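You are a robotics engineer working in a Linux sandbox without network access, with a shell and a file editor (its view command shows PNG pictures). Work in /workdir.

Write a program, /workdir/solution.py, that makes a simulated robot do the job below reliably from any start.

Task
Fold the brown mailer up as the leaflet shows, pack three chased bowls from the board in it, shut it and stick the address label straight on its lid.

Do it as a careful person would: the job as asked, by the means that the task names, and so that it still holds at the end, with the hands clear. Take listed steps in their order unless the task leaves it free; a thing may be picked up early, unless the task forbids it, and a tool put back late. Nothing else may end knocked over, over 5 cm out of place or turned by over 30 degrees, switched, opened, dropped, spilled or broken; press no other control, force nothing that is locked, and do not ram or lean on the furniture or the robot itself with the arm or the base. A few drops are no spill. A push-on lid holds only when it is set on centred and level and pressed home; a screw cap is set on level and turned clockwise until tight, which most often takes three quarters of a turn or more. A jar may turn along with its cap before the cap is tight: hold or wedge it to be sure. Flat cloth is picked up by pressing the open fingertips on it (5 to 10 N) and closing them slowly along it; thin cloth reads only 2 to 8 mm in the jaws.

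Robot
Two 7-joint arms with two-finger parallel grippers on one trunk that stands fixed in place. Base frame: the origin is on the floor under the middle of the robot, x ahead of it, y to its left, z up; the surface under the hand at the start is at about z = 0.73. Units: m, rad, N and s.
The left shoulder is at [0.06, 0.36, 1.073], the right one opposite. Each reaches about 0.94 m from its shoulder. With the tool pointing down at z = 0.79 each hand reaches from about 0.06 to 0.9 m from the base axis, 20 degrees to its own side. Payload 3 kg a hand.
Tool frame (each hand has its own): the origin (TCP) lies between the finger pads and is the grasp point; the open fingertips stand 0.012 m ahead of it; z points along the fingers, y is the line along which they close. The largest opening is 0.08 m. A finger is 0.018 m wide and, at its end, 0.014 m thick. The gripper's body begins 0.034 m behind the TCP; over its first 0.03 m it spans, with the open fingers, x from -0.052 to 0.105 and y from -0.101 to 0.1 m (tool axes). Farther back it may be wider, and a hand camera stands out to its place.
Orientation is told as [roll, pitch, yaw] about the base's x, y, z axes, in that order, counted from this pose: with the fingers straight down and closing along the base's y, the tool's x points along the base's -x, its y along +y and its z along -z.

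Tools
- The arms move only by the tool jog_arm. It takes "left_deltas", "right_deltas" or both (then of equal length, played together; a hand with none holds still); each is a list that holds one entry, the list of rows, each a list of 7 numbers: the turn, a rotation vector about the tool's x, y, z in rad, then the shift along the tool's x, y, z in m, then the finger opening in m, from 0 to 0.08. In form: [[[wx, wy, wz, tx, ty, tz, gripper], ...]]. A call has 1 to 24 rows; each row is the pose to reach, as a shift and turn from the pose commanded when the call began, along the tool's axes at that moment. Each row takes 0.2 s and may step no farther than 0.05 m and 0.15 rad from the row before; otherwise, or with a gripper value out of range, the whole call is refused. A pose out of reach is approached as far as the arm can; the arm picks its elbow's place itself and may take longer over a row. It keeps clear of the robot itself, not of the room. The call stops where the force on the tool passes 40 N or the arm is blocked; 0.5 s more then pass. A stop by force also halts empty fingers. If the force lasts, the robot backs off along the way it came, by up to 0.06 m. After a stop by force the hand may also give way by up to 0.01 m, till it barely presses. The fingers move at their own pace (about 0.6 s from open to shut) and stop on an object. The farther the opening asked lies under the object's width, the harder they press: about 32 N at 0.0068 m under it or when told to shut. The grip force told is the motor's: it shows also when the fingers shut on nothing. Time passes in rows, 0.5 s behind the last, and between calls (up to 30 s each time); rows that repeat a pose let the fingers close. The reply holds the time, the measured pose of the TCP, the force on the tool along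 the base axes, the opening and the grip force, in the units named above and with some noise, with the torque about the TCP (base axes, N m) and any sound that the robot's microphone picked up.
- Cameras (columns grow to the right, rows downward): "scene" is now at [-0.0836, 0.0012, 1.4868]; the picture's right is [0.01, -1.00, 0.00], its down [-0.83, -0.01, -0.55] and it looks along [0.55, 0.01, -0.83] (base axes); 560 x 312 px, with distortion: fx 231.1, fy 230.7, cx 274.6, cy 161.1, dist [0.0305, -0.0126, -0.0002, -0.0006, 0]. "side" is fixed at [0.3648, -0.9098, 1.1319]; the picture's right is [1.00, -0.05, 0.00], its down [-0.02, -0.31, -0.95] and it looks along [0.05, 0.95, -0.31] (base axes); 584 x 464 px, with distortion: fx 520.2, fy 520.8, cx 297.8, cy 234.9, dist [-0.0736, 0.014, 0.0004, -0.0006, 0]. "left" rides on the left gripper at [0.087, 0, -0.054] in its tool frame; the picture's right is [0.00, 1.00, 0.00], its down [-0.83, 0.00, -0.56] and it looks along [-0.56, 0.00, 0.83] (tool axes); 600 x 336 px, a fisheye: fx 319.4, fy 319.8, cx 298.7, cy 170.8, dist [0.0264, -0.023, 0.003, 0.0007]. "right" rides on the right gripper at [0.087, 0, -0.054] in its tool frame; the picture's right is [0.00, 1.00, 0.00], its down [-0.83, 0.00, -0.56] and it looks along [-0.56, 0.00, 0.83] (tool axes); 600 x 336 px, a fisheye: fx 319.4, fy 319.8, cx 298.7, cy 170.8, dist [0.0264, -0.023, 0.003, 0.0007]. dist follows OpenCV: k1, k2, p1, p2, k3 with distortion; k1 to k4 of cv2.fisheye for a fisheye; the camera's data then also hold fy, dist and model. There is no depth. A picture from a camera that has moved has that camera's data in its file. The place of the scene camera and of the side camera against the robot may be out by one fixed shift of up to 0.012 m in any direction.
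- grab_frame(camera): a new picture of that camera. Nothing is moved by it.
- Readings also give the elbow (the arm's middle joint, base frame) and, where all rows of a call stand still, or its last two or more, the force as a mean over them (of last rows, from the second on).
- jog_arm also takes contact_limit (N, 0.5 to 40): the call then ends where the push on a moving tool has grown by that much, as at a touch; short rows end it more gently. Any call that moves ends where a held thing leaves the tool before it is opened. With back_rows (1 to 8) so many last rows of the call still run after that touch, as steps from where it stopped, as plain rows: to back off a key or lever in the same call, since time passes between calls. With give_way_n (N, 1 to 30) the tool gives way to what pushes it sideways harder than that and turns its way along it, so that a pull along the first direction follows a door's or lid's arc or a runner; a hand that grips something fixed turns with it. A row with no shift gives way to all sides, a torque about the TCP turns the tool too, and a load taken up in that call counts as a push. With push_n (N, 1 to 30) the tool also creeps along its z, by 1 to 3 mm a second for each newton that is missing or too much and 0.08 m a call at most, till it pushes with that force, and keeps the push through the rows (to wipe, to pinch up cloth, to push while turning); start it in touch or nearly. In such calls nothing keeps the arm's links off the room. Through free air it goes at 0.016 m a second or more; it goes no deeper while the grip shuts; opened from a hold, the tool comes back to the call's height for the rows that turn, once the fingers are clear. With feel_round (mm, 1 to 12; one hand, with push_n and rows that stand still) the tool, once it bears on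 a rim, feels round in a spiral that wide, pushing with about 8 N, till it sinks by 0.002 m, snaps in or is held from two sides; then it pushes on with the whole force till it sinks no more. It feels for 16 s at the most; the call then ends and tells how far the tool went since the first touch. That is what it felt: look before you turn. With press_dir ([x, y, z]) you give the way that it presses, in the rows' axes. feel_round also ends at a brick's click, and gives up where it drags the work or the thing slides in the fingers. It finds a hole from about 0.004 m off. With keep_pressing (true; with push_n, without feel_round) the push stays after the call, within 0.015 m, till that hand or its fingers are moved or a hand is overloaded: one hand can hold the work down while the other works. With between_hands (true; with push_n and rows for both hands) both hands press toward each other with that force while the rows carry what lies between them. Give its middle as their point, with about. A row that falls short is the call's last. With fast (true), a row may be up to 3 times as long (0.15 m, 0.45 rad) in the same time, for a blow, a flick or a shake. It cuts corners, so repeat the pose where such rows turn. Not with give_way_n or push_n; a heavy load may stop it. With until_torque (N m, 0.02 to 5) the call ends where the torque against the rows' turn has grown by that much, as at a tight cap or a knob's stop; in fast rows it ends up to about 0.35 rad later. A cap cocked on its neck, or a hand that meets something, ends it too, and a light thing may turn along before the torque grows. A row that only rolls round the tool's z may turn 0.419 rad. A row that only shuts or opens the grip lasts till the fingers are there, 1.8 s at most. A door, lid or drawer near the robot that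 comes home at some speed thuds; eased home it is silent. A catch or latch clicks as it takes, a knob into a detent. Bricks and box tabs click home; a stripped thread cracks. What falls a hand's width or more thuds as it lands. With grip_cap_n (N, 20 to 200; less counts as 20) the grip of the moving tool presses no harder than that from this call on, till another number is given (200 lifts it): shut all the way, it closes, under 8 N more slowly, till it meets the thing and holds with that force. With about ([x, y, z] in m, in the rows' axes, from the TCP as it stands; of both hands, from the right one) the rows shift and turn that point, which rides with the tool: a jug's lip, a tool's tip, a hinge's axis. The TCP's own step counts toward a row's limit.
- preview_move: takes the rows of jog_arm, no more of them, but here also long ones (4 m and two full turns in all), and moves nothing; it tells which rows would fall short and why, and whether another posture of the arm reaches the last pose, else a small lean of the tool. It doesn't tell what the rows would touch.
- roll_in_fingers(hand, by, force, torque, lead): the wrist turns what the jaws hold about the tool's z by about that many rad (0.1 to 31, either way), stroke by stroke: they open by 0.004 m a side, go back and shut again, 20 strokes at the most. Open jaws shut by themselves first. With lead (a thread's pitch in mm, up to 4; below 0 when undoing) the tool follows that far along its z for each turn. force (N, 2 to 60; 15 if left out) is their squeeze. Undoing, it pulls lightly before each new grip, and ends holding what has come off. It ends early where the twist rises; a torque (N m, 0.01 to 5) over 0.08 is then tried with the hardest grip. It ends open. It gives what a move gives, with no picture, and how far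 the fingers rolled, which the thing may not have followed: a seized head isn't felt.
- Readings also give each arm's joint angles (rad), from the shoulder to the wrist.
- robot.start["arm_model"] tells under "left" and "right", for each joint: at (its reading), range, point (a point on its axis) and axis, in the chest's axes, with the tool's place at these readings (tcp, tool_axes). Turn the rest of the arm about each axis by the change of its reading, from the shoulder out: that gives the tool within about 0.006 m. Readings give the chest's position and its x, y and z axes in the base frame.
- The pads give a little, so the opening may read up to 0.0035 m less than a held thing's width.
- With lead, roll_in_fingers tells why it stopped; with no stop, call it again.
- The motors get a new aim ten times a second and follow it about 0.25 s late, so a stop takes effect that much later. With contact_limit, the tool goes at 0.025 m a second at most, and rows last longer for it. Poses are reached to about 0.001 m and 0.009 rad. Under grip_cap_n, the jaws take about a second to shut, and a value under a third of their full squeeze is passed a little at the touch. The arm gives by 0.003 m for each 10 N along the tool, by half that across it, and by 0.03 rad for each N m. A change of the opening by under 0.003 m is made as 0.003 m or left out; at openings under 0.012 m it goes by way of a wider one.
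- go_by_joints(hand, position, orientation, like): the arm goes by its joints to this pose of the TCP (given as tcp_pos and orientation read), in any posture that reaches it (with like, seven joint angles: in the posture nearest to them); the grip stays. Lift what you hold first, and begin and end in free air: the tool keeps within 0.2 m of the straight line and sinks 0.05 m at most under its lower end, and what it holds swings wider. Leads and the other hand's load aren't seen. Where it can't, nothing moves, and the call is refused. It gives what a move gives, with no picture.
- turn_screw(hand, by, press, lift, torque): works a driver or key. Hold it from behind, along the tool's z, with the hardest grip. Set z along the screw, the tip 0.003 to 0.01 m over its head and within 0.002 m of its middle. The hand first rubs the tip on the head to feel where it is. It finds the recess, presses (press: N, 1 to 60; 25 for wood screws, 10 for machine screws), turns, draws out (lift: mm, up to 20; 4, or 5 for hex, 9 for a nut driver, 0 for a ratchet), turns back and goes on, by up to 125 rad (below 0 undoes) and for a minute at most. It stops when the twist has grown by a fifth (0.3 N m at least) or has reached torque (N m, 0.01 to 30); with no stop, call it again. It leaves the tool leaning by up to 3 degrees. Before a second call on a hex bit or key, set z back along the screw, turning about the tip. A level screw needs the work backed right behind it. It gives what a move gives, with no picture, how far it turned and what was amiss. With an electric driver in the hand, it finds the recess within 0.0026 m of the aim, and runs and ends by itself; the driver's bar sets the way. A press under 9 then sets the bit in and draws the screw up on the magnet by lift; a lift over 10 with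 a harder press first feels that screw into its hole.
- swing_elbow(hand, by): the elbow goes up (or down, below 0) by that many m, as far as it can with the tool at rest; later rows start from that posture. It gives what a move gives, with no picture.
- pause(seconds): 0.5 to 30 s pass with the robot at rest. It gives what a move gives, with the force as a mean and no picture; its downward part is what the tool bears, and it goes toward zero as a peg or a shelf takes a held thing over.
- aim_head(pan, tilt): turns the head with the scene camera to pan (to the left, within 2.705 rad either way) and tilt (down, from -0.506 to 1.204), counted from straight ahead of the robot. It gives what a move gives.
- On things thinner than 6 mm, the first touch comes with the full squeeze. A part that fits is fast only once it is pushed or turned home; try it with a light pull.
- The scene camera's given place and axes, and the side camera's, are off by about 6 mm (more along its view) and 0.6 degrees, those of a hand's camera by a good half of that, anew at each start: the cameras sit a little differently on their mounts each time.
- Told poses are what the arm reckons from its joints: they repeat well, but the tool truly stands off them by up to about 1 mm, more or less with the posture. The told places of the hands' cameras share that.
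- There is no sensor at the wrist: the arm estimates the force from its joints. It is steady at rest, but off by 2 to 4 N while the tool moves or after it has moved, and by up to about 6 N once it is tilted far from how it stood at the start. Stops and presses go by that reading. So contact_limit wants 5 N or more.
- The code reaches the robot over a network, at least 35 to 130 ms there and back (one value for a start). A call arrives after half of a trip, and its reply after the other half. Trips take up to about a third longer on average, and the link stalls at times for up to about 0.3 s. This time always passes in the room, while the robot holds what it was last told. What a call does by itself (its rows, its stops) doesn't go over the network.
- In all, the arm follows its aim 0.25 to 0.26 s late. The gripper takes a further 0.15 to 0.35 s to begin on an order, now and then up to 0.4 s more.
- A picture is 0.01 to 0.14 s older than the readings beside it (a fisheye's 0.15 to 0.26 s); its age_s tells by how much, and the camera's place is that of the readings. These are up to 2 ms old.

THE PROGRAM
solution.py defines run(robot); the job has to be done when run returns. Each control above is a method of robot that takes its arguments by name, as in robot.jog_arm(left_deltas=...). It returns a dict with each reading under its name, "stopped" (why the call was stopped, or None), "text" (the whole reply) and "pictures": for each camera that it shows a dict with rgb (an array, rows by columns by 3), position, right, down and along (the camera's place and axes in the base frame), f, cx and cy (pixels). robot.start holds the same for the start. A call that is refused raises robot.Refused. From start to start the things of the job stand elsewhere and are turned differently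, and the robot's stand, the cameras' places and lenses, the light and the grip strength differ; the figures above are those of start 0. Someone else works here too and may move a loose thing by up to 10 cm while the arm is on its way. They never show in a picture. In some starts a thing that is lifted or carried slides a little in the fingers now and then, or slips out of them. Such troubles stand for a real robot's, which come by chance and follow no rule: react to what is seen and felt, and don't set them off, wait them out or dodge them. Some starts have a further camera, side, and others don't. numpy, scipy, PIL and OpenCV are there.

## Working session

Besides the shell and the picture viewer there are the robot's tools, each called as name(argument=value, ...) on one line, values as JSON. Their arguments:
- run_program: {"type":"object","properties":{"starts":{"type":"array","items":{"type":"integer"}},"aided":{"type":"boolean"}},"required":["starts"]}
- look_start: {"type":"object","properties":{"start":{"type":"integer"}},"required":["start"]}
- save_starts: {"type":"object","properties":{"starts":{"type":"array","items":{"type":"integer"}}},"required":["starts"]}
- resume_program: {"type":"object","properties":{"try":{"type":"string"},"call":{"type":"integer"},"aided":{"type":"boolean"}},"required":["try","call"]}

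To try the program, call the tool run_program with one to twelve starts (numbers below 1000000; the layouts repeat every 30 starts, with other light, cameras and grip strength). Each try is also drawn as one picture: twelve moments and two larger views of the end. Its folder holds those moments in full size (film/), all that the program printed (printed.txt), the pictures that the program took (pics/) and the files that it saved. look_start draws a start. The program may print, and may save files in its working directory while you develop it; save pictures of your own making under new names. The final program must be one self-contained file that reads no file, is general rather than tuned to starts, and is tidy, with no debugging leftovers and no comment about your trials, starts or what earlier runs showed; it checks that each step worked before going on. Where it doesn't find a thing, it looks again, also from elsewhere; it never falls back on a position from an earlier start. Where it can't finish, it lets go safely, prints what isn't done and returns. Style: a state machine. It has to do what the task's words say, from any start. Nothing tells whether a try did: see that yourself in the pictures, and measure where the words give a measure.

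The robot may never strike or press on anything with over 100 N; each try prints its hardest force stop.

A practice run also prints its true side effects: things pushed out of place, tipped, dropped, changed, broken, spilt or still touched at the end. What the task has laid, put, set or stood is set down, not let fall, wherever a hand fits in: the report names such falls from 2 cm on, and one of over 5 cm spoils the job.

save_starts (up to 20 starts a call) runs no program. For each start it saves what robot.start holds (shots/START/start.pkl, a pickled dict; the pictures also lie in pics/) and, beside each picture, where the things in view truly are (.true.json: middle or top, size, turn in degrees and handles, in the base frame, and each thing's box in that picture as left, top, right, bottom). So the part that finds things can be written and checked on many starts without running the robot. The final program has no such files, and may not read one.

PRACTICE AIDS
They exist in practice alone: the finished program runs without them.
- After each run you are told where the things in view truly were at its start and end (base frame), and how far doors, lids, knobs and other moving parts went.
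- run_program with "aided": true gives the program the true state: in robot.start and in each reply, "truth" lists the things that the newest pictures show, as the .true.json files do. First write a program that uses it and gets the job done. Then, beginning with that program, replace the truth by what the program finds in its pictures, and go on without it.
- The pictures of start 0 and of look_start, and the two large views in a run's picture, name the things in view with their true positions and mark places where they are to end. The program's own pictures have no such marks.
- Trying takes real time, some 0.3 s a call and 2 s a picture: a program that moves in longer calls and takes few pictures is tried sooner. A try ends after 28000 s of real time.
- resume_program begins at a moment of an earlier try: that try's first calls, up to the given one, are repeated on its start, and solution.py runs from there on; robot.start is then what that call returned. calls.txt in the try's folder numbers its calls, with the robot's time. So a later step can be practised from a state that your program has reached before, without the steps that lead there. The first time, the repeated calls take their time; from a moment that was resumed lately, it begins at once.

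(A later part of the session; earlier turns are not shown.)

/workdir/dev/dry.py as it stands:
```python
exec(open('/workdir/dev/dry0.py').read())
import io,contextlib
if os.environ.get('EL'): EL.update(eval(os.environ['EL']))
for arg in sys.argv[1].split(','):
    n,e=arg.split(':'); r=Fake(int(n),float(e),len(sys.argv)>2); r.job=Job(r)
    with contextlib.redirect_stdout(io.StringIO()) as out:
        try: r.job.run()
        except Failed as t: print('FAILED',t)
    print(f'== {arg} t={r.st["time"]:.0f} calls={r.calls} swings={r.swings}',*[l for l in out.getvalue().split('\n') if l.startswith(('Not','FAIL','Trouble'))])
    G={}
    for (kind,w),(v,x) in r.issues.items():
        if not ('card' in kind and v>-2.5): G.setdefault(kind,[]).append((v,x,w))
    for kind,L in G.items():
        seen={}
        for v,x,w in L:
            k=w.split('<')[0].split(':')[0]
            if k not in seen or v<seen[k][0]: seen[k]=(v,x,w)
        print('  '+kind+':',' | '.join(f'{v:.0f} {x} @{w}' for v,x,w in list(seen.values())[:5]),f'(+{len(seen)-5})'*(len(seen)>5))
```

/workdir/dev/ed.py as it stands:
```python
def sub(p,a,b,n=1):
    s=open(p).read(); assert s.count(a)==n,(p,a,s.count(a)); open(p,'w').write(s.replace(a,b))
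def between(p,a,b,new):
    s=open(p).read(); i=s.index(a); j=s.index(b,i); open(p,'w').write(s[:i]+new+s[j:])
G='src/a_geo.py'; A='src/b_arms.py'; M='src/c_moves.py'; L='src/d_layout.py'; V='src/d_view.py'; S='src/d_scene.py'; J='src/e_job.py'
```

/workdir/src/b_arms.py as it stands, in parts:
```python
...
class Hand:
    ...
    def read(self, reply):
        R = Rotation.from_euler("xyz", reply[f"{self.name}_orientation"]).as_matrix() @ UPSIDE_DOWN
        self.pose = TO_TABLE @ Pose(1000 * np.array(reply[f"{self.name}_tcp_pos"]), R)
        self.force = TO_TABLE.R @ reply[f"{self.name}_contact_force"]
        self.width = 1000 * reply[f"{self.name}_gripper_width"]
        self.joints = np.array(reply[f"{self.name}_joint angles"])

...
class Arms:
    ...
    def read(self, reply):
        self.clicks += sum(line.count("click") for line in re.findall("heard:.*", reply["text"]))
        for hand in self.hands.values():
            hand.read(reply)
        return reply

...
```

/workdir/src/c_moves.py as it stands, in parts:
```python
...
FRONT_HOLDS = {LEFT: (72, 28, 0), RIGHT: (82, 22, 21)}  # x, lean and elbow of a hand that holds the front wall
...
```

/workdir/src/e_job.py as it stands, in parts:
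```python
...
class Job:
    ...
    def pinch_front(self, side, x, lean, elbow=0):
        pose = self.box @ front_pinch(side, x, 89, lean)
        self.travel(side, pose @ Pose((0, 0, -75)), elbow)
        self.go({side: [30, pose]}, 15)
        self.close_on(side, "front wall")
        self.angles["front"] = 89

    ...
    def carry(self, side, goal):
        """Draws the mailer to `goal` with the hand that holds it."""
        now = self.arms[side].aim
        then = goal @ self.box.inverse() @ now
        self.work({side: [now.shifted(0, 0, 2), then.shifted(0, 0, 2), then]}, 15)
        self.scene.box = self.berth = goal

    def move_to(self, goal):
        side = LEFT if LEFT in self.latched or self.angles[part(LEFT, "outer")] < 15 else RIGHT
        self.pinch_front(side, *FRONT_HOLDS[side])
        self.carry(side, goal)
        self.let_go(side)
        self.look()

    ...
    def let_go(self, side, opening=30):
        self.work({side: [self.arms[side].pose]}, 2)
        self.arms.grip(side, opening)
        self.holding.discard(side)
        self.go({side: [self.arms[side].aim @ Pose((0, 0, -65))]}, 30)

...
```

```bash
cd /workdir && python3 - <<'EOF'
exec(open('dev/ed.py').read())
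sub(J,'''        self.pinch_front(side, *FRONT_HOLDS[side])
        self.carry(side, goal)
        self.let_go(side)''','''        self.pinch_front(side, 70, 15)
        self.carry(side, goal)
        self.let_go(side)''')
EOF
(python3 dev/dry.py 0:215,29:265,28:265,4:314,3:315,2:314,5:314,15:315,17:315,27:315,1:415,6:415,9:465,10:365,13:415 card > v/d1.txt &  python3 dev/dry.py 14:266,20:265,8:314,11:313,7:365,16:415,18:365,19:414,22:415,23:415,24:365,25:365,26:415 card > v/d2.txt; wait); cat v/d[1-2].txt | grep -v "card \|gap: 19 body\|feeder right: 1\|leaflet right: 1\|sinks: -2" | cut -c1-300; dev/mk3
```

```text
== 0:215 t=867 calls=282 swings=126
  leaflet right: -43  @lift_back:8<succeeds:2 
  sinks: -44 right @rest:2<look:3 
  leaflet left: -5  @shut:20<succeeds:2 
== 29:265 t=843 calls=284 swings=116
  leaflet left: 8  @slide:7<bring_to_edge:10 
  leaflet right: -3  @lift_back:8<succeeds:2 
== 28:265 t=842 calls=282 swings=115
  leaflet right: -3  @lift_back:8<succeeds:2 
  limit left: 0 j1 @pinch_front:3<move_to:2 | 0 j1 @close_on:1<pinch_front:4 | 0 j1 @carry:4<move_to:3 
== 4:314 t=850 calls=282 swings=120
  gap: 17 fork/l7 @lift_front:17<succeeds:2 | 19 body/body @fold_tuck:9<succeeds:2 
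== 3:315 t=845 calls=282 swings=117
  gap: 17 fork/l7 @lift_front:17<succeeds:2 | 19 body/body @fold_tuck:9<succeeds:2 
== 2:314 t=851 calls=282 swings=119
  gap: 18 fork/l7 @lift_front:17<succeeds:2 | 19 body/body @fold_tuck:9<succeeds:2 
== 5:314 t=848 calls=283 swings=118
  leaflet left: -11  @slide:7<bring_to_edge:10 
  limit right: 0 j7 @slide:8<bring_to_edge:10 
  gap: 18 fork/l7 @lift_front:17<succeeds:2 | 19 body/body @fold_tuck:9<succeeds:2 
  bowl left: 4  @raise_side:12<succeeds:2 
== 15:315 t=851 calls=283 swings=118
  gap: 17 fork/l7 @lift_front:17<succeeds:2 | 19 body/body @fold_tuck:9<succeeds:2 
== 17:315 t=849 calls=282 swings=119
  feeder right: 7  @slide:7<bring_to_edge:10 | 12  @raise_side:12<succeeds:2 | 10  @take_label:12<stick_label:8 
  gap: 17 fork/l7 @lift_front:17<succeeds:2 | 19 body/body @fold_tuck:9<succeeds:2 
== 27:315 t=849 calls=282 swings=119
  gap: 17 fork/l7 @lift_front:17<succeeds:2 | 19 body/body @fold_tuck:9<succeeds:2 
== 1:415 t=825 calls=277 swings=112
== 6:415 t=816 calls=277 swings=109
== 9:465 t=805 calls=277 swings=105
== 10:365 t=829 calls=275 swings=114
== 13:415 t=818 calls=277 swings=110
  bowl left: 4  @raise_side:12<succeeds:2 
== 14:266 t=849 calls=282 swings=118
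  leaflet left: 11  @slide:7<bring_to_edge:10 
  leaflet right: -2  @lift_back:8<succeeds:2 
== 20:265 t=850 calls=282 swings=119
  leaflet right: -3  @lift_back:8<succeeds:2 
== 8:314 t=853 calls=282 swings=121
  gap: 17 fork/l7 @lift_front:17<succeeds:2 | 19 body/body @fold_tuck:9<succeeds:2 
== 11:313 t=847 calls=282 swings=118
  gap: 17 fork/l7 @lift_front:17<succeeds:2 | 19 body/body @fold_tuck:9<succeeds:2 
== 7:365 t=834 calls=276 swings=115
== 16:415 t=813 calls=277 swings=107
== 18:365 t=832 calls=277 swings=115
== 19:414 t=821 calls=277 swings=111
== 22:415 t=816 calls=277 swings=108
  leaflet left: 6  @slide:7<bring_to_edge:10 
== 23:415 t=826 calls=277 swings=112
== 24:365 t=831 calls=275 swings=116
== 25:365 t=834 calls=275 swings=116
  bowl left: 4  @raise_side:12<succeeds:2 
  sinks: -30 right @rest:2<look:3 
== 26:415 t=823 calls=277 swings=111
```

run_program(starts=[58,59,60,50,64,66,61,78,53,54,55,56], aided=true)

```text
start 58: the program ran to its end; ended at 1003 s after 543 calls; force stops 0; side effects: none; picture: runs/107_start58/film.png
truly, at the start (base frame, m): brown mailer middle [0.421, 0.069, 0.731], turned -88.0 degrees; chased bowl middle [0.424, 0.43, 0.751], turned -96.0 degrees; brown mailer inside top [0.425, 0.07, 0.733], turned -88.0 degrees; chased bowl middle [0.518, 0.421, 0.751], turned -96.0 degrees; chased bowl middle [0.613, 0.411, 0.751], turned -96.0 degrees; address label middle [0.467, -0.276, 0.805], turned -94.0 degrees; board middle [0.518, 0.421, 0.735], turned -96.0 degrees; brown mailer right back ear middle [0.508, -0.054, 0.731], turned to 0.0 degrees (shut 90.0, open 0.0); brown mailer right outer wall middle [0.424, -0.061, 0.731], turned to -0.0 degrees (shut 90.0, open 0.0); brown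 mailer right wall top middle [0.425, -0.09, 0.731], turned to 0.0 degrees (shut 90.0, open 0.0); brown mailer right inner wall middle [0.426, -0.12, 0.731], turned to 0.0 degrees (shut 90.0, open 0.0); brown mailer left inner wall middle [0.416, 0.259, 0.731], turned to 0.0 degrees (shut 90.0, open 0.0); brown mailer right lid wing middle [0.595, -0.037, 0.731], turned to 0.0 degrees (shut 90.0, open 0.0); brown mailer back wall middle [0.506, 0.072, 0.731], turned to -0.0 degrees (shut 90.0, open 0.0); brown mailer left wall top middle [0.416, 0.229, 0.731], turned to 0.0 degrees (shut 90.0, open 0.0); brown mailer right front ear middle [0.34, -0.059, 0.731], turned to -0.0 degrees (shut 90.0, open 0.0)
truly, at the end (base frame, m): brown mailer middle [0.514, 0.024, 0.731], turned -89.0 degrees; chased bowl middle [0.539, -0.021, 0.744], turned -84.0 degrees; brown mailer inside top [0.518, 0.024, 0.733], turned -89.0 degrees; chased bowl middle [0.539, 0.077, 0.744], turned -110.0 degrees; chased bowl middle [0.505, 0.024, 0.744], turned -96.0 degrees; address label middle [0.512, 0.0, 0.784], turned -89.0 degrees; brown mailer left wall top middle [0.512, 0.124, 0.785], turned to 88.0 degrees (shut 90.0, open 0.0); brown mailer right wall top middle [0.516, -0.076, 0.785], turned to 87.0 degrees (shut 90.0, open 0.0); brown mailer left front ear middle [0.479, 0.123, 0.757], turned to 89.5 degrees (shut 90.0, open 0.0); brown mailer right front ear middle [0.483, -0.077, 0.757], turned to 89.5 degrees (shut 90.0, open 0.0); brown mailer left lid wing middle [0.512, 0.116, 0.763], turned to 88.8 degrees (shut 90.0, open 0.0); brown mailer left outer wall middle [0.512, 0.128, 0.758], turned to 89.5 degrees (shut 90.0, open 0.0); brown mailer right lid wing middle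 [0.516, -0.068, 0.763], turned to 88.8 degrees (shut 90.0, open 0.0); brown mailer left inner wall middle [0.512, 0.12, 0.759], turned to 91.2 degrees (shut 90.0, open 0.0); brown mailer right outer wall middle [0.516, -0.08, 0.758], turned to 89.5 degrees (shut 90.0, open 0.0); brown mailer right inner wall middle [0.516, -0.072, 0.759], turned to 92.2 degrees (shut 90.0, open 0.0)
truly, parts that move: brown mailer right back ear turns from 90 (shut) to 0 (open) degrees: 0 at the start, -34.3 to 135.5 on the way, 89.5 at the end; brown mailer right outer wall turns from 90 (shut) to 0 (open) degrees: -0 at the start, -0 to 90.5 on the way, 89.5 at the end; brown mailer right wall top turns from 90 (shut) to 0 (open) degrees: 0 at the start, 0 to 99.2 on the way, 87 at the end; brown mailer right inner wall turns from 90 (shut) to 0 (open) degrees: 0 at the start, 0 to 108.6 on the way, 92.2 at the end; brown mailer left inner wall turns from 90 (shut) to 0 (open) degrees: 0 at the start, 0 to 109 on the way, 91.2 at the end; brown mailer right lid wing turns from 90 (shut) to 0 (open) degrees: 0 at the start, 0 to 151.6 on the way, 88.8 at the end; brown mailer back wall turns from 90 (shut) to 0 (open) degrees: -0 at the start, -0 to 149.9 on the way, 90.8 at the end; brown mailer left wall top turns from 90 (shut) to 0 (open) degrees: 0 at the start, -0.1 to 99.4 on the way, 88 at the end

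start 59: the program ran to its end; ended at 1041 s after 560 calls; force stops 0; side effects: none; picture: runs/107_start59/film.png
truly, at the start (base frame, m): brown mailer middle [0.448, 0.031, 0.731], turned -118.0 degrees; chased bowl middle [0.509, 0.354, 0.751], turned -116.0 degrees; brown mailer inside top [0.452, 0.029, 0.733], turned -118.0 degrees; chased bowl middle [0.424, 0.396, 0.751], turned -116.0 degrees; chased bowl middle [0.595, 0.311, 0.751], turned -116.0 degrees; address label middle [0.46, -0.396, 0.805], turned -101.0 degrees; board middle [0.509, 0.354, 0.735], turned -116.0 degrees; brown mailer right lid wing middle [0.546, -0.148, 0.731], turned to 0.0 degrees (shut 90.0, open 0.0); brown mailer lid middle [0.597, -0.049, 0.731], turned to -0.0 degrees (shut 90.0, open 0.0); brown mailer back wall middle [0.524, -0.009, 0.731], turned to -0.0 degrees (shut 90.0, open 0.0); brown mailer right back ear middle [0.463, -0.119, 0.731], turned to 0.0 degrees (shut 90.0, open 0.0); brown mailer tuck flap middle [0.668, -0.087, 0.731], turned to -0.0 degrees (shut 90.0, open 0.0); brown mailer left inner wall middle [0.538, 0.198, 0.731], turned to 0.0 degrees (shut 90.0, open 0.0); brown mailer left wall top middle [0.524, 0.172, 0.731], turned to 0.0 degrees (shut 90.0, open 0.0); brown mailer right outer wall middle [0.387, -0.083, 0.731], turned to -0.0 degrees (shut 90.0, open 0.0); brown mailer left lid wing middle [0.651, 0.048, 0.731], turned to 0.0 degrees (shut 90.0, open 0.0)
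truly, at the end (base frame, m): brown mailer middle [0.511, -0.003, 0.731], turned -89.0 degrees; chased bowl middle [0.537, -0.045, 0.744], turned -106.0 degrees; brown mailer inside top [0.515, -0.003, 0.733], turned -89.0 degrees; chased bowl middle [0.536, 0.042, 0.744], turned -127.0 degrees; chased bowl middle [0.499, -0.003, 0.744], turned -115.0 degrees; address label middle [0.509, -0.027, 0.784], turned -89.0 degrees; brown mailer left wall top middle [0.509, 0.097, 0.785], turned to 81.7 degrees (shut 90.0, open 0.0); brown mailer right wall top middle [0.513, -0.103, 0.785], turned to 85.6 degrees (shut 90.0, open 0.0); brown mailer left front ear middle [0.475, 0.096, 0.757], turned to 89.5 degrees (shut 90.0, open 0.0); brown mailer right front ear middle [0.48, -0.104, 0.757], turned to 89.5 degrees (shut 90.0, open 0.0); brown mailer left lid wing middle [0.509, 0.089, 0.763], turned to 88.8 degrees (shut 90.0, open 0.0); brown mailer left outer wall middle [0.509, 0.1, 0.758], turned to 89.5 degrees (shut 90.0, open 0.0); brown mailer right lid wing middle [0.513, -0.095, 0.763], turned to 88.8 degrees (shut 90.0, open 0.0); brown mailer left inner wall middle [0.509, 0.093, 0.759], turned to 97.5 degrees (shut 90.0, open 0.0); brown mailer right outer wall middle [0.513, -0.107, 0.758], turned to 89.5 degrees (shut 90.0, open 0.0); brown mailer right inner wall middle [0.513, -0.099, 0.759], turned to 93.6 degrees (shut 90.0, open 0.0)
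truly, parts that move: brown mailer right lid wing turns from 90 (shut) to 0 (open) degrees: 0 at the start, 0 to 151.9 on the way, 88.8 at the end; brown mailer lid turns from 90 (shut) to 0 (open) degrees: -0 at the start, -1.9 to 91.5 on the way, 91.5 at the end; brown mailer back wall turns from 90 (shut) to 0 (open) degrees: -0 at the start, -0 to 150.2 on the way, 90.8 at the end; brown mailer right back ear turns from 90 (shut) to 0 (open) degrees: 0 at the start, -35.6 to 133.4 on the way, 89.5 at the end; brown mailer tuck flap turns from 90 (shut) to 0 (open) degrees: -0 at the start, -0.3 to 124.9 on the way, 88 at the end; brown mailer left inner wall turns from 90 (shut) to 0 (open) degrees: 0 at the start, 0 to 110.8 on the way, 97.5 at the end; brown mailer left wall top turns from 90 (shut) to 0 (open) degrees: 0 at the start, -0.1 to 99.2 on the way, 81.7 at the end; brown mailer right outer wall turns from 90 (shut) to 0 (open) degrees: -0 at the start, -0 to 90.5 on the way, 89.5 at the end

start 60: the program ran to its end; ended at 1025 s after 558 calls; force stops 0; side effects: none; picture: runs/107_start60/film.png
truly, at the start (base frame, m): brown mailer middle [0.393, 0.006, 0.731], turned -53.0 degrees; chased bowl middle [0.536, 0.387, 0.751], turned -75.0 degrees; brown mailer inside top [0.396, 0.008, 0.733], turned -53.0 degrees; chased bowl middle [0.444, 0.362, 0.751], turned -75.0 degrees; chased bowl middle [0.352, 0.338, 0.751], turned -75.0 degrees; address label middle [0.427, -0.37, 0.805], turned -116.0 degrees; brown mailer right back ear middle [0.536, -0.044, 0.731], turned to 0.0 degrees (shut 90.0, open 0.0); brown mailer right inner wall middle [0.507, -0.146, 0.731], turned to 0.0 degrees (shut 90.0, open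 0.0); brown mailer right wall top middle [0.489, -0.122, 0.731], turned to 0.0 degrees (shut 90.0, open 0.0); brown mailer right lid wing middle [0.597, 0.02, 0.731], turned to 0.0 degrees (shut 90.0, open 0.0); brown mailer right outer wall middle [0.471, -0.098, 0.731], turned to -0.0 degrees (shut 90.0, open 0.0); leaflet middle [0.825, 0.06, 0.863], turned -78.0 degrees; brown mailer right front ear middle [0.402, -0.146, 0.731], turned to -0.0 degrees (shut 90.0, open 0.0); board middle [0.444, 0.362, 0.735], turned -75.0 degrees; brown mailer back wall middle [0.462, 0.057, 0.731], turned to -0.0 degrees (shut 90.0, open 0.0); brown mailer lid middle [0.529, 0.107, 0.731], turned to -0.0 degrees (shut 90.0, open 0.0)
truly, at the end (base frame, m): brown mailer middle [0.485, 0.003, 0.731], turned -88.0 degrees; chased bowl middle [0.513, -0.04, 0.744], turned -58.0 degrees; brown mailer inside top [0.489, 0.003, 0.733], turned -88.0 degrees; chased bowl middle [0.51, 0.052, 0.744], turned -87.0 degrees; chased bowl middle [0.479, 0.003, 0.744], turned -74.0 degrees; address label middle [0.484, -0.021, 0.784], turned -89.0 degrees; brown mailer left wall top middle [0.482, 0.103, 0.785], turned to 83.2 degrees (shut 90.0, open 0.0); brown mailer right wall top middle [0.488, -0.097, 0.785], turned to 86.9 degrees (shut 90.0, open 0.0); brown mailer left front ear middle [0.449, 0.102, 0.757], turned to 89.5 degrees (shut 90.0, open 0.0); brown mailer right front ear middle [0.455, -0.098, 0.757], turned to 89.5 degrees (shut 90.0, open 0.0); brown mailer left lid wing middle [0.482, 0.095, 0.763], turned to 88.8 degrees (shut 90.0, open 0.0); brown mailer left outer wall middle [0.482, 0.107, 0.758], turned to 89.5 degrees (shut 90.0, open 0.0); brown mailer left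 inner wall middle [0.482, 0.099, 0.759], turned to 96.0 degrees (shut 90.0, open 0.0); brown mailer right lid wing middle [0.488, -0.089, 0.763], turned to 88.8 degrees (shut 90.0, open 0.0); brown mailer right outer wall middle [0.488, -0.1, 0.758], turned to 89.5 degrees (shut 90.0, open 0.0); brown mailer right inner wall middle [0.488, -0.093, 0.759], turned to 92.3 degrees (shut 90.0, open 0.0)
truly, parts that move: brown mailer right back ear turns from 90 (shut) to 0 (open) degrees: 0 at the start, -33.5 to 139.2 on the way, 89.5 at the end; brown mailer right inner wall turns from 90 (shut) to 0 (open) degrees: 0 at the start, 0 to 105.6 on the way, 92.3 at the end; brown mailer right wall top turns from 90 (shut) to 0 (open) degrees: 0 at the start, 0 to 99.1 on the way, 86.9 at the end; brown mailer right lid wing turns from 90 (shut) to 0 (open) degrees: 0 at the start, -0.2 to 152.6 on the way, 88.8 at the end; brown mailer right outer wall turns from 90 (shut) to 0 (open) degrees: -0 at the start, -0 to 90.5 on the way, 89.5 at the end; brown mailer right front ear turns from 90 (shut) to 0 (open) degrees: -0 at the start, -55.3 to 145 on the way, 89.5 at the end; brown mailer back wall turns from 90 (shut) to 0 (open) degrees: -0 at the start, -0 to 149.6 on the way, 90.8 at the end; brown mailer lid turns from 90 (shut) to 0 (open) degrees: -0 at the start, -1.4 to 91.5 on the way, 91.5 at the end

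start 50: the program ran to its end; ended at 1032 s after 563 calls; force stops 0; side effects: none; picture: runs/107_start50/film.png
truly, at the start (base frame, m): brown mailer middle [0.408, 0.052, 0.731], turned -116.0 degrees; chased bowl middle [0.544, 0.368, 0.751], turned -92.0 degrees; brown mailer inside top [0.412, 0.05, 0.733], turned -116.0 degrees; chased bowl middle [0.45, 0.372, 0.751], turned -92.0 degrees; chased bowl middle [0.355, 0.376, 0.751], turned -92.0 degrees; address label middle [0.451, -0.298, 0.805], turned -70.0 degrees; brown mailer tuck flap middle [0.632, -0.058, 0.731], turned to -0.0 degrees (shut 90.0, open 0.0); brown mailer lid middle [0.56, -0.023, 0.731], turned to -0.0 degrees (shut 90.0, open 0.0); brown mailer right lid wing middle [0.513, -0.123, 0.731], turned to 0.0 degrees (shut 90.0, open 0.0); board middle [0.45, 0.372, 0.735], turned -92.0 degrees; leaflet middle [0.851, 0.107, 0.863], turned -83.0 degrees; brown mailer left lid wing middle [0.611, 0.076, 0.731], turned to 0.0 degrees (shut 90.0, open 0.0); label feeder middle [0.491, -0.283, 0.767], turned -70.0 degrees; brown mailer left inner wall middle [0.491, 0.222, 0.731], turned to 0.0 degrees (shut 90.0, open 0.0); brown mailer back wall middle [0.485, 0.014, 0.731], turned to -0.0 degrees (shut 90.0, open 0.0); brown mailer left wall top middle [0.479, 0.195, 0.731], turned to 0.0 degrees (shut 90.0, open 0.0)
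truly, at the end (base frame, m): brown mailer middle [0.514, 0.034, 0.731], turned -89.0 degrees; chased bowl middle [0.544, -0.015, 0.744], turned -74.0 degrees; brown mailer inside top [0.518, 0.034, 0.733], turned -89.0 degrees; chased bowl middle [0.542, 0.081, 0.744], turned -99.0 degrees; chased bowl middle [0.504, 0.035, 0.744], turned -92.0 degrees; address label middle [0.508, 0.01, 0.784], turned -89.0 degrees; brown mailer left wall top middle [0.512, 0.134, 0.785], turned to 86.6 degrees (shut 90.0, open 0.0); brown mailer right wall top middle [0.515, -0.067, 0.785], turned to 87.4 degrees (shut 90.0, open 0.0); brown mailer left front ear middle [0.479, 0.133, 0.757], turned to 89.5 degrees (shut 90.0, open 0.0); brown mailer right front ear middle [0.482, -0.067, 0.757], turned to 89.5 degrees (shut 90.0, open 0.0); brown mailer left lid wing middle [0.512, 0.126, 0.763], turned to 89.2 degrees (shut 90.0, open 0.0); brown mailer left outer wall middle [0.512, 0.137, 0.758], turned to 89.5 degrees (shut 90.0, open 0.0); brown mailer right lid wing middle [0.515, -0.058, 0.763], turned to 89.4 degrees (shut 90.0, open 0.0); brown mailer left inner wall middle [0.512, 0.13, 0.759], turned to 92.6 degrees (shut 90.0, open 0.0); brown mailer right outer wall middle [0.515, -0.07, 0.758], turned to 89.5 degrees (shut 90.0, open 0.0); brown mailer right inner wall middle [0.515, -0.063, 0.759], turned to 91.8 degrees (shut 90.0, open 0.0)
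truly, parts that move: brown mailer tuck flap turns from 90 (shut) to 0 (open) degrees: -0 at the start, -0.5 to 124.2 on the way, 88 at the end; brown mailer lid turns from 90 (shut) to 0 (open) degrees: -0 at the start, -1.5 to 91.5 on the way, 91.5 at the end; brown mailer right lid wing turns from 90 (shut) to 0 (open) degrees: 0 at the start, 0 to 154.1 on the way, 89.4 at the end; brown mailer left lid wing turns from 90 (shut) to 0 (open) degrees: 0 at the start, 0 to 154.9 on the way, 89.2 at the end; brown mailer left inner wall turns from 90 (shut) to 0 (open) degrees: 0 at the start, 0 to 108.5 on the way, 92.6 at the end; brown mailer back wall turns from 90 (shut) to 0 (open) degrees: -0 at the start, -0 to 152.1 on the way, 90.8 at the end; brown mailer left wall top turns from 90 (shut) to 0 (open) degrees: 0 at the start, -0.1 to 99.1 on the way, 86.6 at the end; brown mailer left front ear turns from 90 (shut) to 0 (open) degrees: -0 at the start, -40.3 to 143.1 on the way, 89.5 at the end

start 64: the program ran to its end; ended at 998 s after 549 calls; force stops 0; side effects: none; picture: runs/107_start64/film.png
truly, at the start (base frame, m): brown mailer middle [0.437, 0.07, 0.731], turned -102.0 degrees; chased bowl middle [0.623, 0.318, 0.751], turned -115.0 degrees; brown mailer inside top [0.441, 0.069, 0.733], turned -102.0 degrees; chased bowl middle [0.537, 0.358, 0.751], turned -115.0 degrees; chased bowl middle [0.451, 0.397, 0.751], turned -115.0 degrees; address label middle [0.492, -0.383, 0.805], turned -80.0 degrees; board middle [0.537, 0.358, 0.735], turned -115.0 degrees; brown mailer left inner wall middle [0.476, 0.255, 0.731], turned to 0.0 degrees (shut 90.0, open 0.0); brown mailer left wall top middle [0.47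, 0.226, 0.731], turned to 0.0 degrees (shut 90.0, open 0.0); brown mailer left outer wall middle [0.464, 0.197, 0.731], turned to -0.0 degrees (shut 90.0, open 0.0); brown mailer left front ear middle [0.381, 0.211, 0.731], turned to -0.0 degrees (shut 90.0, open 0.0); brown mailer left back ear middle [0.545, 0.176, 0.731], turned to 0.0 degrees (shut 90.0, open 0.0); brown mailer right lid wing middle [0.581, -0.074, 0.731], turned to 0.0 degrees (shut 90.0, open 0.0); brown mailer right back ear middle [0.493, -0.071, 0.731], turned to 0.0 degrees (shut 90.0, open 0.0); brown mailer lid middle [0.603, 0.035, 0.731], turned to -0.0 degrees (shut 90.0, open 0.0); brown mailer left lid wing middle [0.627, 0.143, 0.731], turned to 0.0 degrees (shut 90.0, open 0.0)
truly, at the end (base frame, m): brown mailer middle [0.506, 0.0, 0.731], turned -90.0 degrees; chased bowl middle [0.53, -0.051, 0.744], turned -101.0 degrees; brown mailer inside top [0.51, 0.0, 0.733], turned -90.0 degrees; chased bowl middle [0.533, 0.048, 0.744], turned -126.0 degrees; chased bowl middle [0.496, 0.002, 0.744], turned -115.0 degrees; address label middle [0.503, -0.025, 0.784], turned -90.0 degrees; brown mailer left wall top middle [0.506, 0.101, 0.785], turned to 89.2 degrees (shut 90.0, open 0.0); brown mailer right wall top middle [0.506, -0.1, 0.785], turned to 88.7 degrees (shut 90.0, open 0.0); brown mailer left front ear middle [0.472, 0.101, 0.757], turned to 89.5 degrees (shut 90.0, open 0.0); brown mailer right front ear middle [0.472, -0.1, 0.757], turned to 89.5 degrees (shut 90.0, open 0.0); brown mailer left lid wing middle [0.505, 0.093, 0.763], turned to 88.8 degrees (shut 90.0, open 0.0); brown mailer right lid wing middle [0.506, -0.091, 0.763], turned to 90.4 degrees (shut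 90.0, open 0.0); brown mailer left outer wall middle [0.506, 0.104, 0.758], turned to 89.5 degrees (shut 90.0, open 0.0); brown mailer right outer wall middle [0.506, -0.103, 0.758], turned to 89.5 degrees (shut 90.0, open 0.0); brown mailer left inner wall middle [0.506, 0.097, 0.759], turned to 90.1 degrees (shut 90.0, open 0.0); brown mailer right inner wall middle [0.506, -0.096, 0.759], turned to 90.5 degrees (shut 90.0, open 0.0)
truly, parts that move: brown mailer left inner wall turns from 90 (shut) to 0 (open) degrees: 0 at the start, 0 to 104.7 on the way, 90.1 at the end; brown mailer left wall top turns from 90 (shut) to 0 (open) degrees: 0 at the start, -0.1 to 99 on the way, 89.2 at the end; brown mailer left outer wall turns from 90 (shut) to 0 (open) degrees: -0 at the start, -0.1 to 90.5 on the way, 89.5 at the end; brown mailer left front ear turns from 90 (shut) to 0 (open) degrees: -0 at the start, -58.4 to 143.8 on the way, 89.5 at the end; brown mailer left back ear turns from 90 (shut) to 0 (open) degrees: 0 at the start, -32.7 to 133.9 on the way, 89.5 at the end; brown mailer right lid wing turns from 90 (shut) to 0 (open) degrees: 0 at the start, -0.2 to 155.9 on the way, 90.4 at the end; brown mailer right back ear turns from 90 (shut) to 0 (open) degrees: 0 at the start, -32.7 to 137.4 on the way, 89.5 at the end; brown mailer lid turns from 90 (shut) to 0 (open) degrees: -0 at the start, -1.8 to 91.5 on the way, 91.5 at the end

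start 66: the program ran to its end; ended at 915 s after 511 calls; force stops 0; side effects: none; picture: runs/107_start66/film.png
truly, at the start (base frame, m): brown mailer middle [0.538, -0.015, 0.731], turned -80.0 degrees; chased bowl middle [0.618, 0.39, 0.751], turned -91.0 degrees; brown mailer inside top [0.542, -0.014, 0.733], turned -80.0 degrees; chased bowl middle [0.523, 0.392, 0.751], turned -91.0 degrees; chased bowl middle [0.713, 0.388, 0.751], turned -91.0 degrees; address label middle [0.506, -0.34, 0.805], turned -116.0 degrees; board middle [0.618, 0.39, 0.735], turned -91.0 degrees; brown mailer right outer wall middle [0.561, -0.142, 0.731], turned to -0.0 degrees (shut 90.0, open 0.0); brown mailer right wall top middle [0.566, -0.172, 0.731], turned to 0.0 degrees (shut 90.0, open 0.0); brown mailer right back ear middle [0.643, -0.123, 0.731], turned to 0.0 degrees (shut 90.0, open 0.0); brown mailer right inner wall middle [0.572, -0.201, 0.731], turned to 0.0 degrees (shut 90.0, open 0.0); brown mailer right front ear middle [0.477, -0.154, 0.731], turned to -0.0 degrees (shut 90.0, open 0.0); brown mailer back wall middle [0.622, 0.001, 0.731], turned to -0.0 degrees (shut 90.0, open 0.0); brown mailer front wall middle [0.454, -0.03, 0.731], turned to 0.0 degrees (shut 90.0, open 0.0); brown mailer right lid wing middle [0.726, -0.093, 0.731], turned to 0.0 degrees (shut 90.0, open 0.0); brown mailer lid middle [0.704, 0.016, 0.731], turned to -0.0 degrees (shut 90.0, open 0.0)
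truly, at the end (base frame, m): brown mailer middle [0.593, -0.037, 0.731], turned -120.0 degrees; chased bowl middle [0.6, -0.08, 0.744], turned -103.0 degrees; brown mailer inside top [0.597, -0.039, 0.733], turned -120.0 degrees; chased bowl middle [0.635, 0.003, 0.744], turned -123.0 degrees; chased bowl middle [0.58, -0.03, 0.744], turned -105.0 degrees; address label middle [0.506, -0.34, 0.805], turned -116.0 degrees; brown mailer right lid wing middle [0.574, -0.154, 0.841], turned to 0.3 degrees (shut 90.0, open 0.0); brown mailer tuck flap middle [0.608, -0.046, 0.916], turned to -0.8 degrees (shut 90.0, open 0.0); brown mailer right wall top middle [0.544, -0.124, 0.785], turned to 88.9 degrees (shut 90.0, open 0.0); brown mailer right front ear middle [0.515, -0.108, 0.757], turned to 89.5 degrees (shut 90.0, open 0.0); brown mailer right outer wall middle [0.542, -0.127, 0.758], turned to 89.5 degrees (shut 90.0, open 0.0); brown mailer right inner wall middle [0.546, -0.121, 0.759], turned to 90.4 degrees (shut 90.0, open 0.0); brown mailer right back ear middle [0.573, -0.141, 0.757], turned to 89.5 degrees (shut 90.0, open 0.0); brown mailer lid middle [0.63, -0.058, 0.839], turned to 18.5 degrees (shut 90.0, open 0.0); brown mailer left lid wing middle [0.658, 0.03, 0.835], turned to 93.6 degrees (shut 90.0, open 0.0); brown mailer front wall middle [0.542, -0.008, 0.758], turned to 89.7 degrees (shut 90.0, open 0.0)
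truly, parts that move: brown mailer right outer wall turns from 90 (shut) to 0 (open) degrees: -0 at the start, -0 to 90.5 on the way, 89.5 at the end; brown mailer right wall top turns from 90 (shut) to 0 (open) degrees: 0 at the start, -0.1 to 99 on the way, 88.9 at the end; brown mailer right back ear turns from 90 (shut) to 0 (open) degrees: 0 at the start, -31.2 to 136.6 on the way, 89.5 at the end; brown mailer right inner wall turns from 90 (shut) to 0 (open) degrees: 0 at the start, 0 to 108 on the way, 90.4 at the end; brown mailer right front ear turns from 90 (shut) to 0 (open) degrees: -0 at the start, -53.6 to 145.9 on the way, 89.5 at the end; brown mailer back wall turns from 90 (shut) to 0 (open) degrees: -0 at the start, -0 to 149.1 on the way, 89.6 at the end; brown mailer front wall turns from 90 (shut) to 0 (open) degrees: 0 at the start, 0 to 154.9 on the way, 89.7 at the end; brown mailer right lid wing turns from 90 (shut) to 0 (open) degrees: 0 at the start, 0 to 1 on the way, 0.3 at the end

start 61: the program ran to its end; ended at 988 s after 531 calls; force stops 0; side effects: none; picture: runs/107_start61/film.png
truly, at the start (base frame, m): brown mailer middle [0.602, 0.049, 0.731], turned -93.0 degrees; chased bowl middle [0.708, 0.426, 0.751], turned -80.0 degrees; brown mailer inside top [0.606, 0.049, 0.733], turned -93.0 degrees; chased bowl middle [0.52, 0.394, 0.751], turned -80.0 degrees; chased bowl middle [0.614, 0.41, 0.751], turned -80.0 degrees; address label middle [0.596, -0.358, 0.805], turned -55.0 degrees; brown mailer right wall top middle [0.594, -0.111, 0.731], turned to 0.0 degrees (shut 90.0, open 0.0); brown mailer right inner wall middle [0.592, -0.14, 0.731], turned to 0.0 degrees (shut 90.0, open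 0.0); brown mailer right back ear middle [0.68, -0.081, 0.731], turned to 0.0 degrees (shut 90.0, open 0.0); brown mailer right outer wall middle [0.595, -0.081, 0.731], turned to -0.0 degrees (shut 90.0, open 0.0); brown mailer left front ear middle [0.525, 0.179, 0.731], turned to -0.0 degrees (shut 90.0, open 0.0); brown mailer right lid wing middle [0.767, -0.072, 0.731], turned to 0.0 degrees (shut 90.0, open 0.0); label feeder middle [0.631, -0.333, 0.767], turned -55.0 degrees; brown mailer right front ear middle [0.511, -0.072, 0.731], turned to -0.0 degrees (shut 90.0, open 0.0); brown mailer left inner wall middle [0.613, 0.238, 0.731], turned to 0.0 degrees (shut 90.0, open 0.0); board middle [0.614, 0.41, 0.735], turned -80.0 degrees
truly, at the end (base frame, m): brown mailer middle [0.514, 0.004, 0.731], turned -89.0 degrees; chased bowl middle [0.541, -0.043, 0.744], turned -67.0 degrees; brown mailer inside top [0.518, 0.004, 0.733], turned -89.0 degrees; chased bowl middle [0.54, 0.053, 0.744], turned -93.0 degrees; chased bowl middle [0.504, 0.008, 0.744], turned -79.0 degrees; address label middle [0.517, -0.019, 0.784], turned -88.0 degrees; brown mailer left wall top middle [0.511, 0.104, 0.785], turned to 81.2 degrees (shut 90.0, open 0.0); brown mailer right wall top middle [0.517, -0.096, 0.785], turned to 89.5 degrees (shut 90.0, open 0.0); brown mailer left front ear middle [0.478, 0.103, 0.757], turned to 89.5 degrees (shut 90.0, open 0.0); brown mailer right front ear middle [0.483, -0.097, 0.757], turned to 89.5 degrees (shut 90.0, open 0.0); brown mailer left lid wing middle [0.512, 0.096, 0.763], turned to 88.8 degrees (shut 90.0, open 0.0); brown mailer left outer wall middle [0.511, 0.108, 0.758], turned to 89.5 degrees (shut 90.0, open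 0.0); brown mailer left inner wall middle [0.512, 0.101, 0.76], turned to 97.9 degrees (shut 90.0, open 0.0); brown mailer right lid wing middle [0.516, -0.088, 0.763], turned to 88.8 degrees (shut 90.0, open 0.0); brown mailer right outer wall middle [0.517, -0.099, 0.758], turned to 89.5 degrees (shut 90.0, open 0.0); brown mailer right inner wall middle [0.516, -0.092, 0.759], turned to 89.7 degrees (shut 90.0, open 0.0)
truly, parts that move: brown mailer right wall top turns from 90 (shut) to 0 (open) degrees: 0 at the start, 0 to 99.3 on the way, 89.5 at the end; brown mailer right inner wall turns from 90 (shut) to 0 (open) degrees: 0 at the start, 0 to 108.1 on the way, 89.7 at the end; brown mailer right back ear turns from 90 (shut) to 0 (open) degrees: 0 at the start, -32.5 to 135.5 on the way, 89.5 at the end; brown mailer right outer wall turns from 90 (shut) to 0 (open) degrees: -0 at the start, -0 to 90.5 on the way, 89.5 at the end; brown mailer left front ear turns from 90 (shut) to 0 (open) degrees: -0 at the start, -56.3 to 143.1 on the way, 89.5 at the end; brown mailer right lid wing turns from 90 (shut) to 0 (open) degrees: 0 at the start, 0 to 151.2 on the way, 88.8 at the end; brown mailer right front ear turns from 90 (shut) to 0 (open) degrees: -0 at the start, -56.3 to 145.1 on the way, 89.5 at the end; brown mailer left inner wall turns from 90 (shut) to 0 (open) degrees: 0 at the start, 0 to 111 on the way, 97.9 at the end

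start 78: the program ran to its end; ended at 1075 s after 571 calls; force stops 2, the hardest at 40 N; side effects: none; picture: runs/107_start78/film.png
truly, at the start (base frame, m): brown mailer middle [0.543, 0.018, 0.731], turned -59.0 degrees; chased bowl middle [0.648, 0.337, 0.751], turned -106.0 degrees; brown mailer inside top [0.547, 0.02, 0.733], turned -59.0 degrees; chased bowl middle [0.557, 0.362, 0.751], turned -106.0 degrees; chased bowl middle [0.465, 0.388, 0.751], turned -106.0 degrees; address label middle [0.526, -0.389, 0.805], turned -81.0 degrees; board middle [0.557, 0.362, 0.735], turned -106.0 degrees; brown mailer right inner wall middle [0.641, -0.145, 0.731], turned to 0.0 degrees (shut 90.0, open 0.0); brown mailer right wall top middle [0.626, -0.12, 0.731], turned to 0.0 degrees (shut 90.0, open 0.0); brown mailer right outer wall middle [0.61, -0.094, 0.731], turned to -0.0 degrees (shut 90.0, open 0.0); brown mailer right back ear middle [0.68, -0.047, 0.731], turned to 0.0 degrees (shut 90.0, open 0.0); brown mailer right front ear middle [0.536, -0.134, 0.731], turned to -0.0 degrees (shut 90.0, open 0.0); brown mailer left lid wing middle [0.633, 0.201, 0.731], turned to 0.0 degrees (shut 90.0, open 0.0); brown mailer right lid wing middle [0.747, 0.01, 0.731], turned to 0.0 degrees (shut 90.0, open 0.0); brown mailer left back ear middle [0.551, 0.169, 0.731], turned to 0.0 degrees (shut 90.0, open 0.0); brown mailer back wall middle [0.617, 0.062, 0.731], turned to -0.0 degrees (shut 90.0, open 0.0)
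truly, at the end (base frame, m): brown mailer middle [0.513, 0.003, 0.731], turned -89.0 degrees; chased bowl middle [0.54, -0.045, 0.744], turned -93.0 degrees; brown mailer inside top [0.517, 0.003, 0.733], turned -89.0 degrees; chased bowl middle [0.54, 0.053, 0.744], turned -118.0 degrees; chased bowl middle [0.505, 0.005, 0.744], turned -105.0 degrees; address label middle [0.509, -0.021, 0.784], turned -89.0 degrees; brown mailer left wall top middle [0.511, 0.103, 0.785], turned to 83.3 degrees (shut 90.0, open 0.0); brown mailer right wall top middle [0.516, -0.097, 0.785], turned to 89.0 degrees (shut 90.0, open 0.0); brown mailer left front ear middle [0.478, 0.102, 0.757], turned to 89.5 degrees (shut 90.0, open 0.0); brown mailer right front ear middle [0.482, -0.098, 0.757], turned to 89.5 degrees (shut 90.0, open 0.0); brown mailer left lid wing middle [0.511, 0.095, 0.763], turned to 88.8 degrees (shut 90.0, open 0.0); brown mailer left outer wall middle [0.511, 0.107, 0.758], turned to 89.5 degrees (shut 90.0, open 0.0); brown mailer left inner wall middle [0.511, 0.099, 0.759], turned to 95.9 degrees (shut 90.0, open 0.0); brown mailer right lid wing middle [0.515, -0.089, 0.763], turned to 88.8 degrees (shut 90.0, open 0.0); brown mailer right outer wall middle [0.516, -0.1, 0.758], turned to 89.5 degrees (shut 90.0, open 0.0); brown mailer right inner wall middle [0.516, -0.093, 0.759], turned to 90.2 degrees (shut 90.0, open 0.0)
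truly, parts that move: brown mailer right inner wall turns from 90 (shut) to 0 (open) degrees: 0 at the start, 0 to 107.9 on the way, 90.2 at the end; brown mailer right wall top turns from 90 (shut) to 0 (open) degrees: 0 at the start, 0 to 99.1 on the way, 89 at the end; brown mailer right outer wall turns from 90 (shut) to 0 (open) degrees: -0 at the start, -0 to 90.5 on the way, 89.5 at the end; brown mailer right back ear turns from 90 (shut) to 0 (open) degrees: 0 at the start, -34 to 136.3 on the way, 89.5 at the end; brown mailer right front ear turns from 90 (shut) to 0 (open) degrees: -0 at the start, -59 to 144 on the way, 89.5 at the end; brown mailer left lid wing turns from 90 (shut) to 0 (open) degrees: 0 at the start, 0 to 152.1 on the way, 88.8 at the end; brown mailer right lid wing turns from 90 (shut) to 0 (open) degrees: 0 at the start, 0 to 152.1 on the way, 88.8 at the end; brown mailer left back ear turns from 90 (shut) to 0 (open) degrees: 0 at the start, -34 to 134.7 on the way, 89.5 at the end

start 53: the program ran to its end; ended at 998 s after 544 calls; force stops 0; side effects: none; picture: runs/107_start53/film.png
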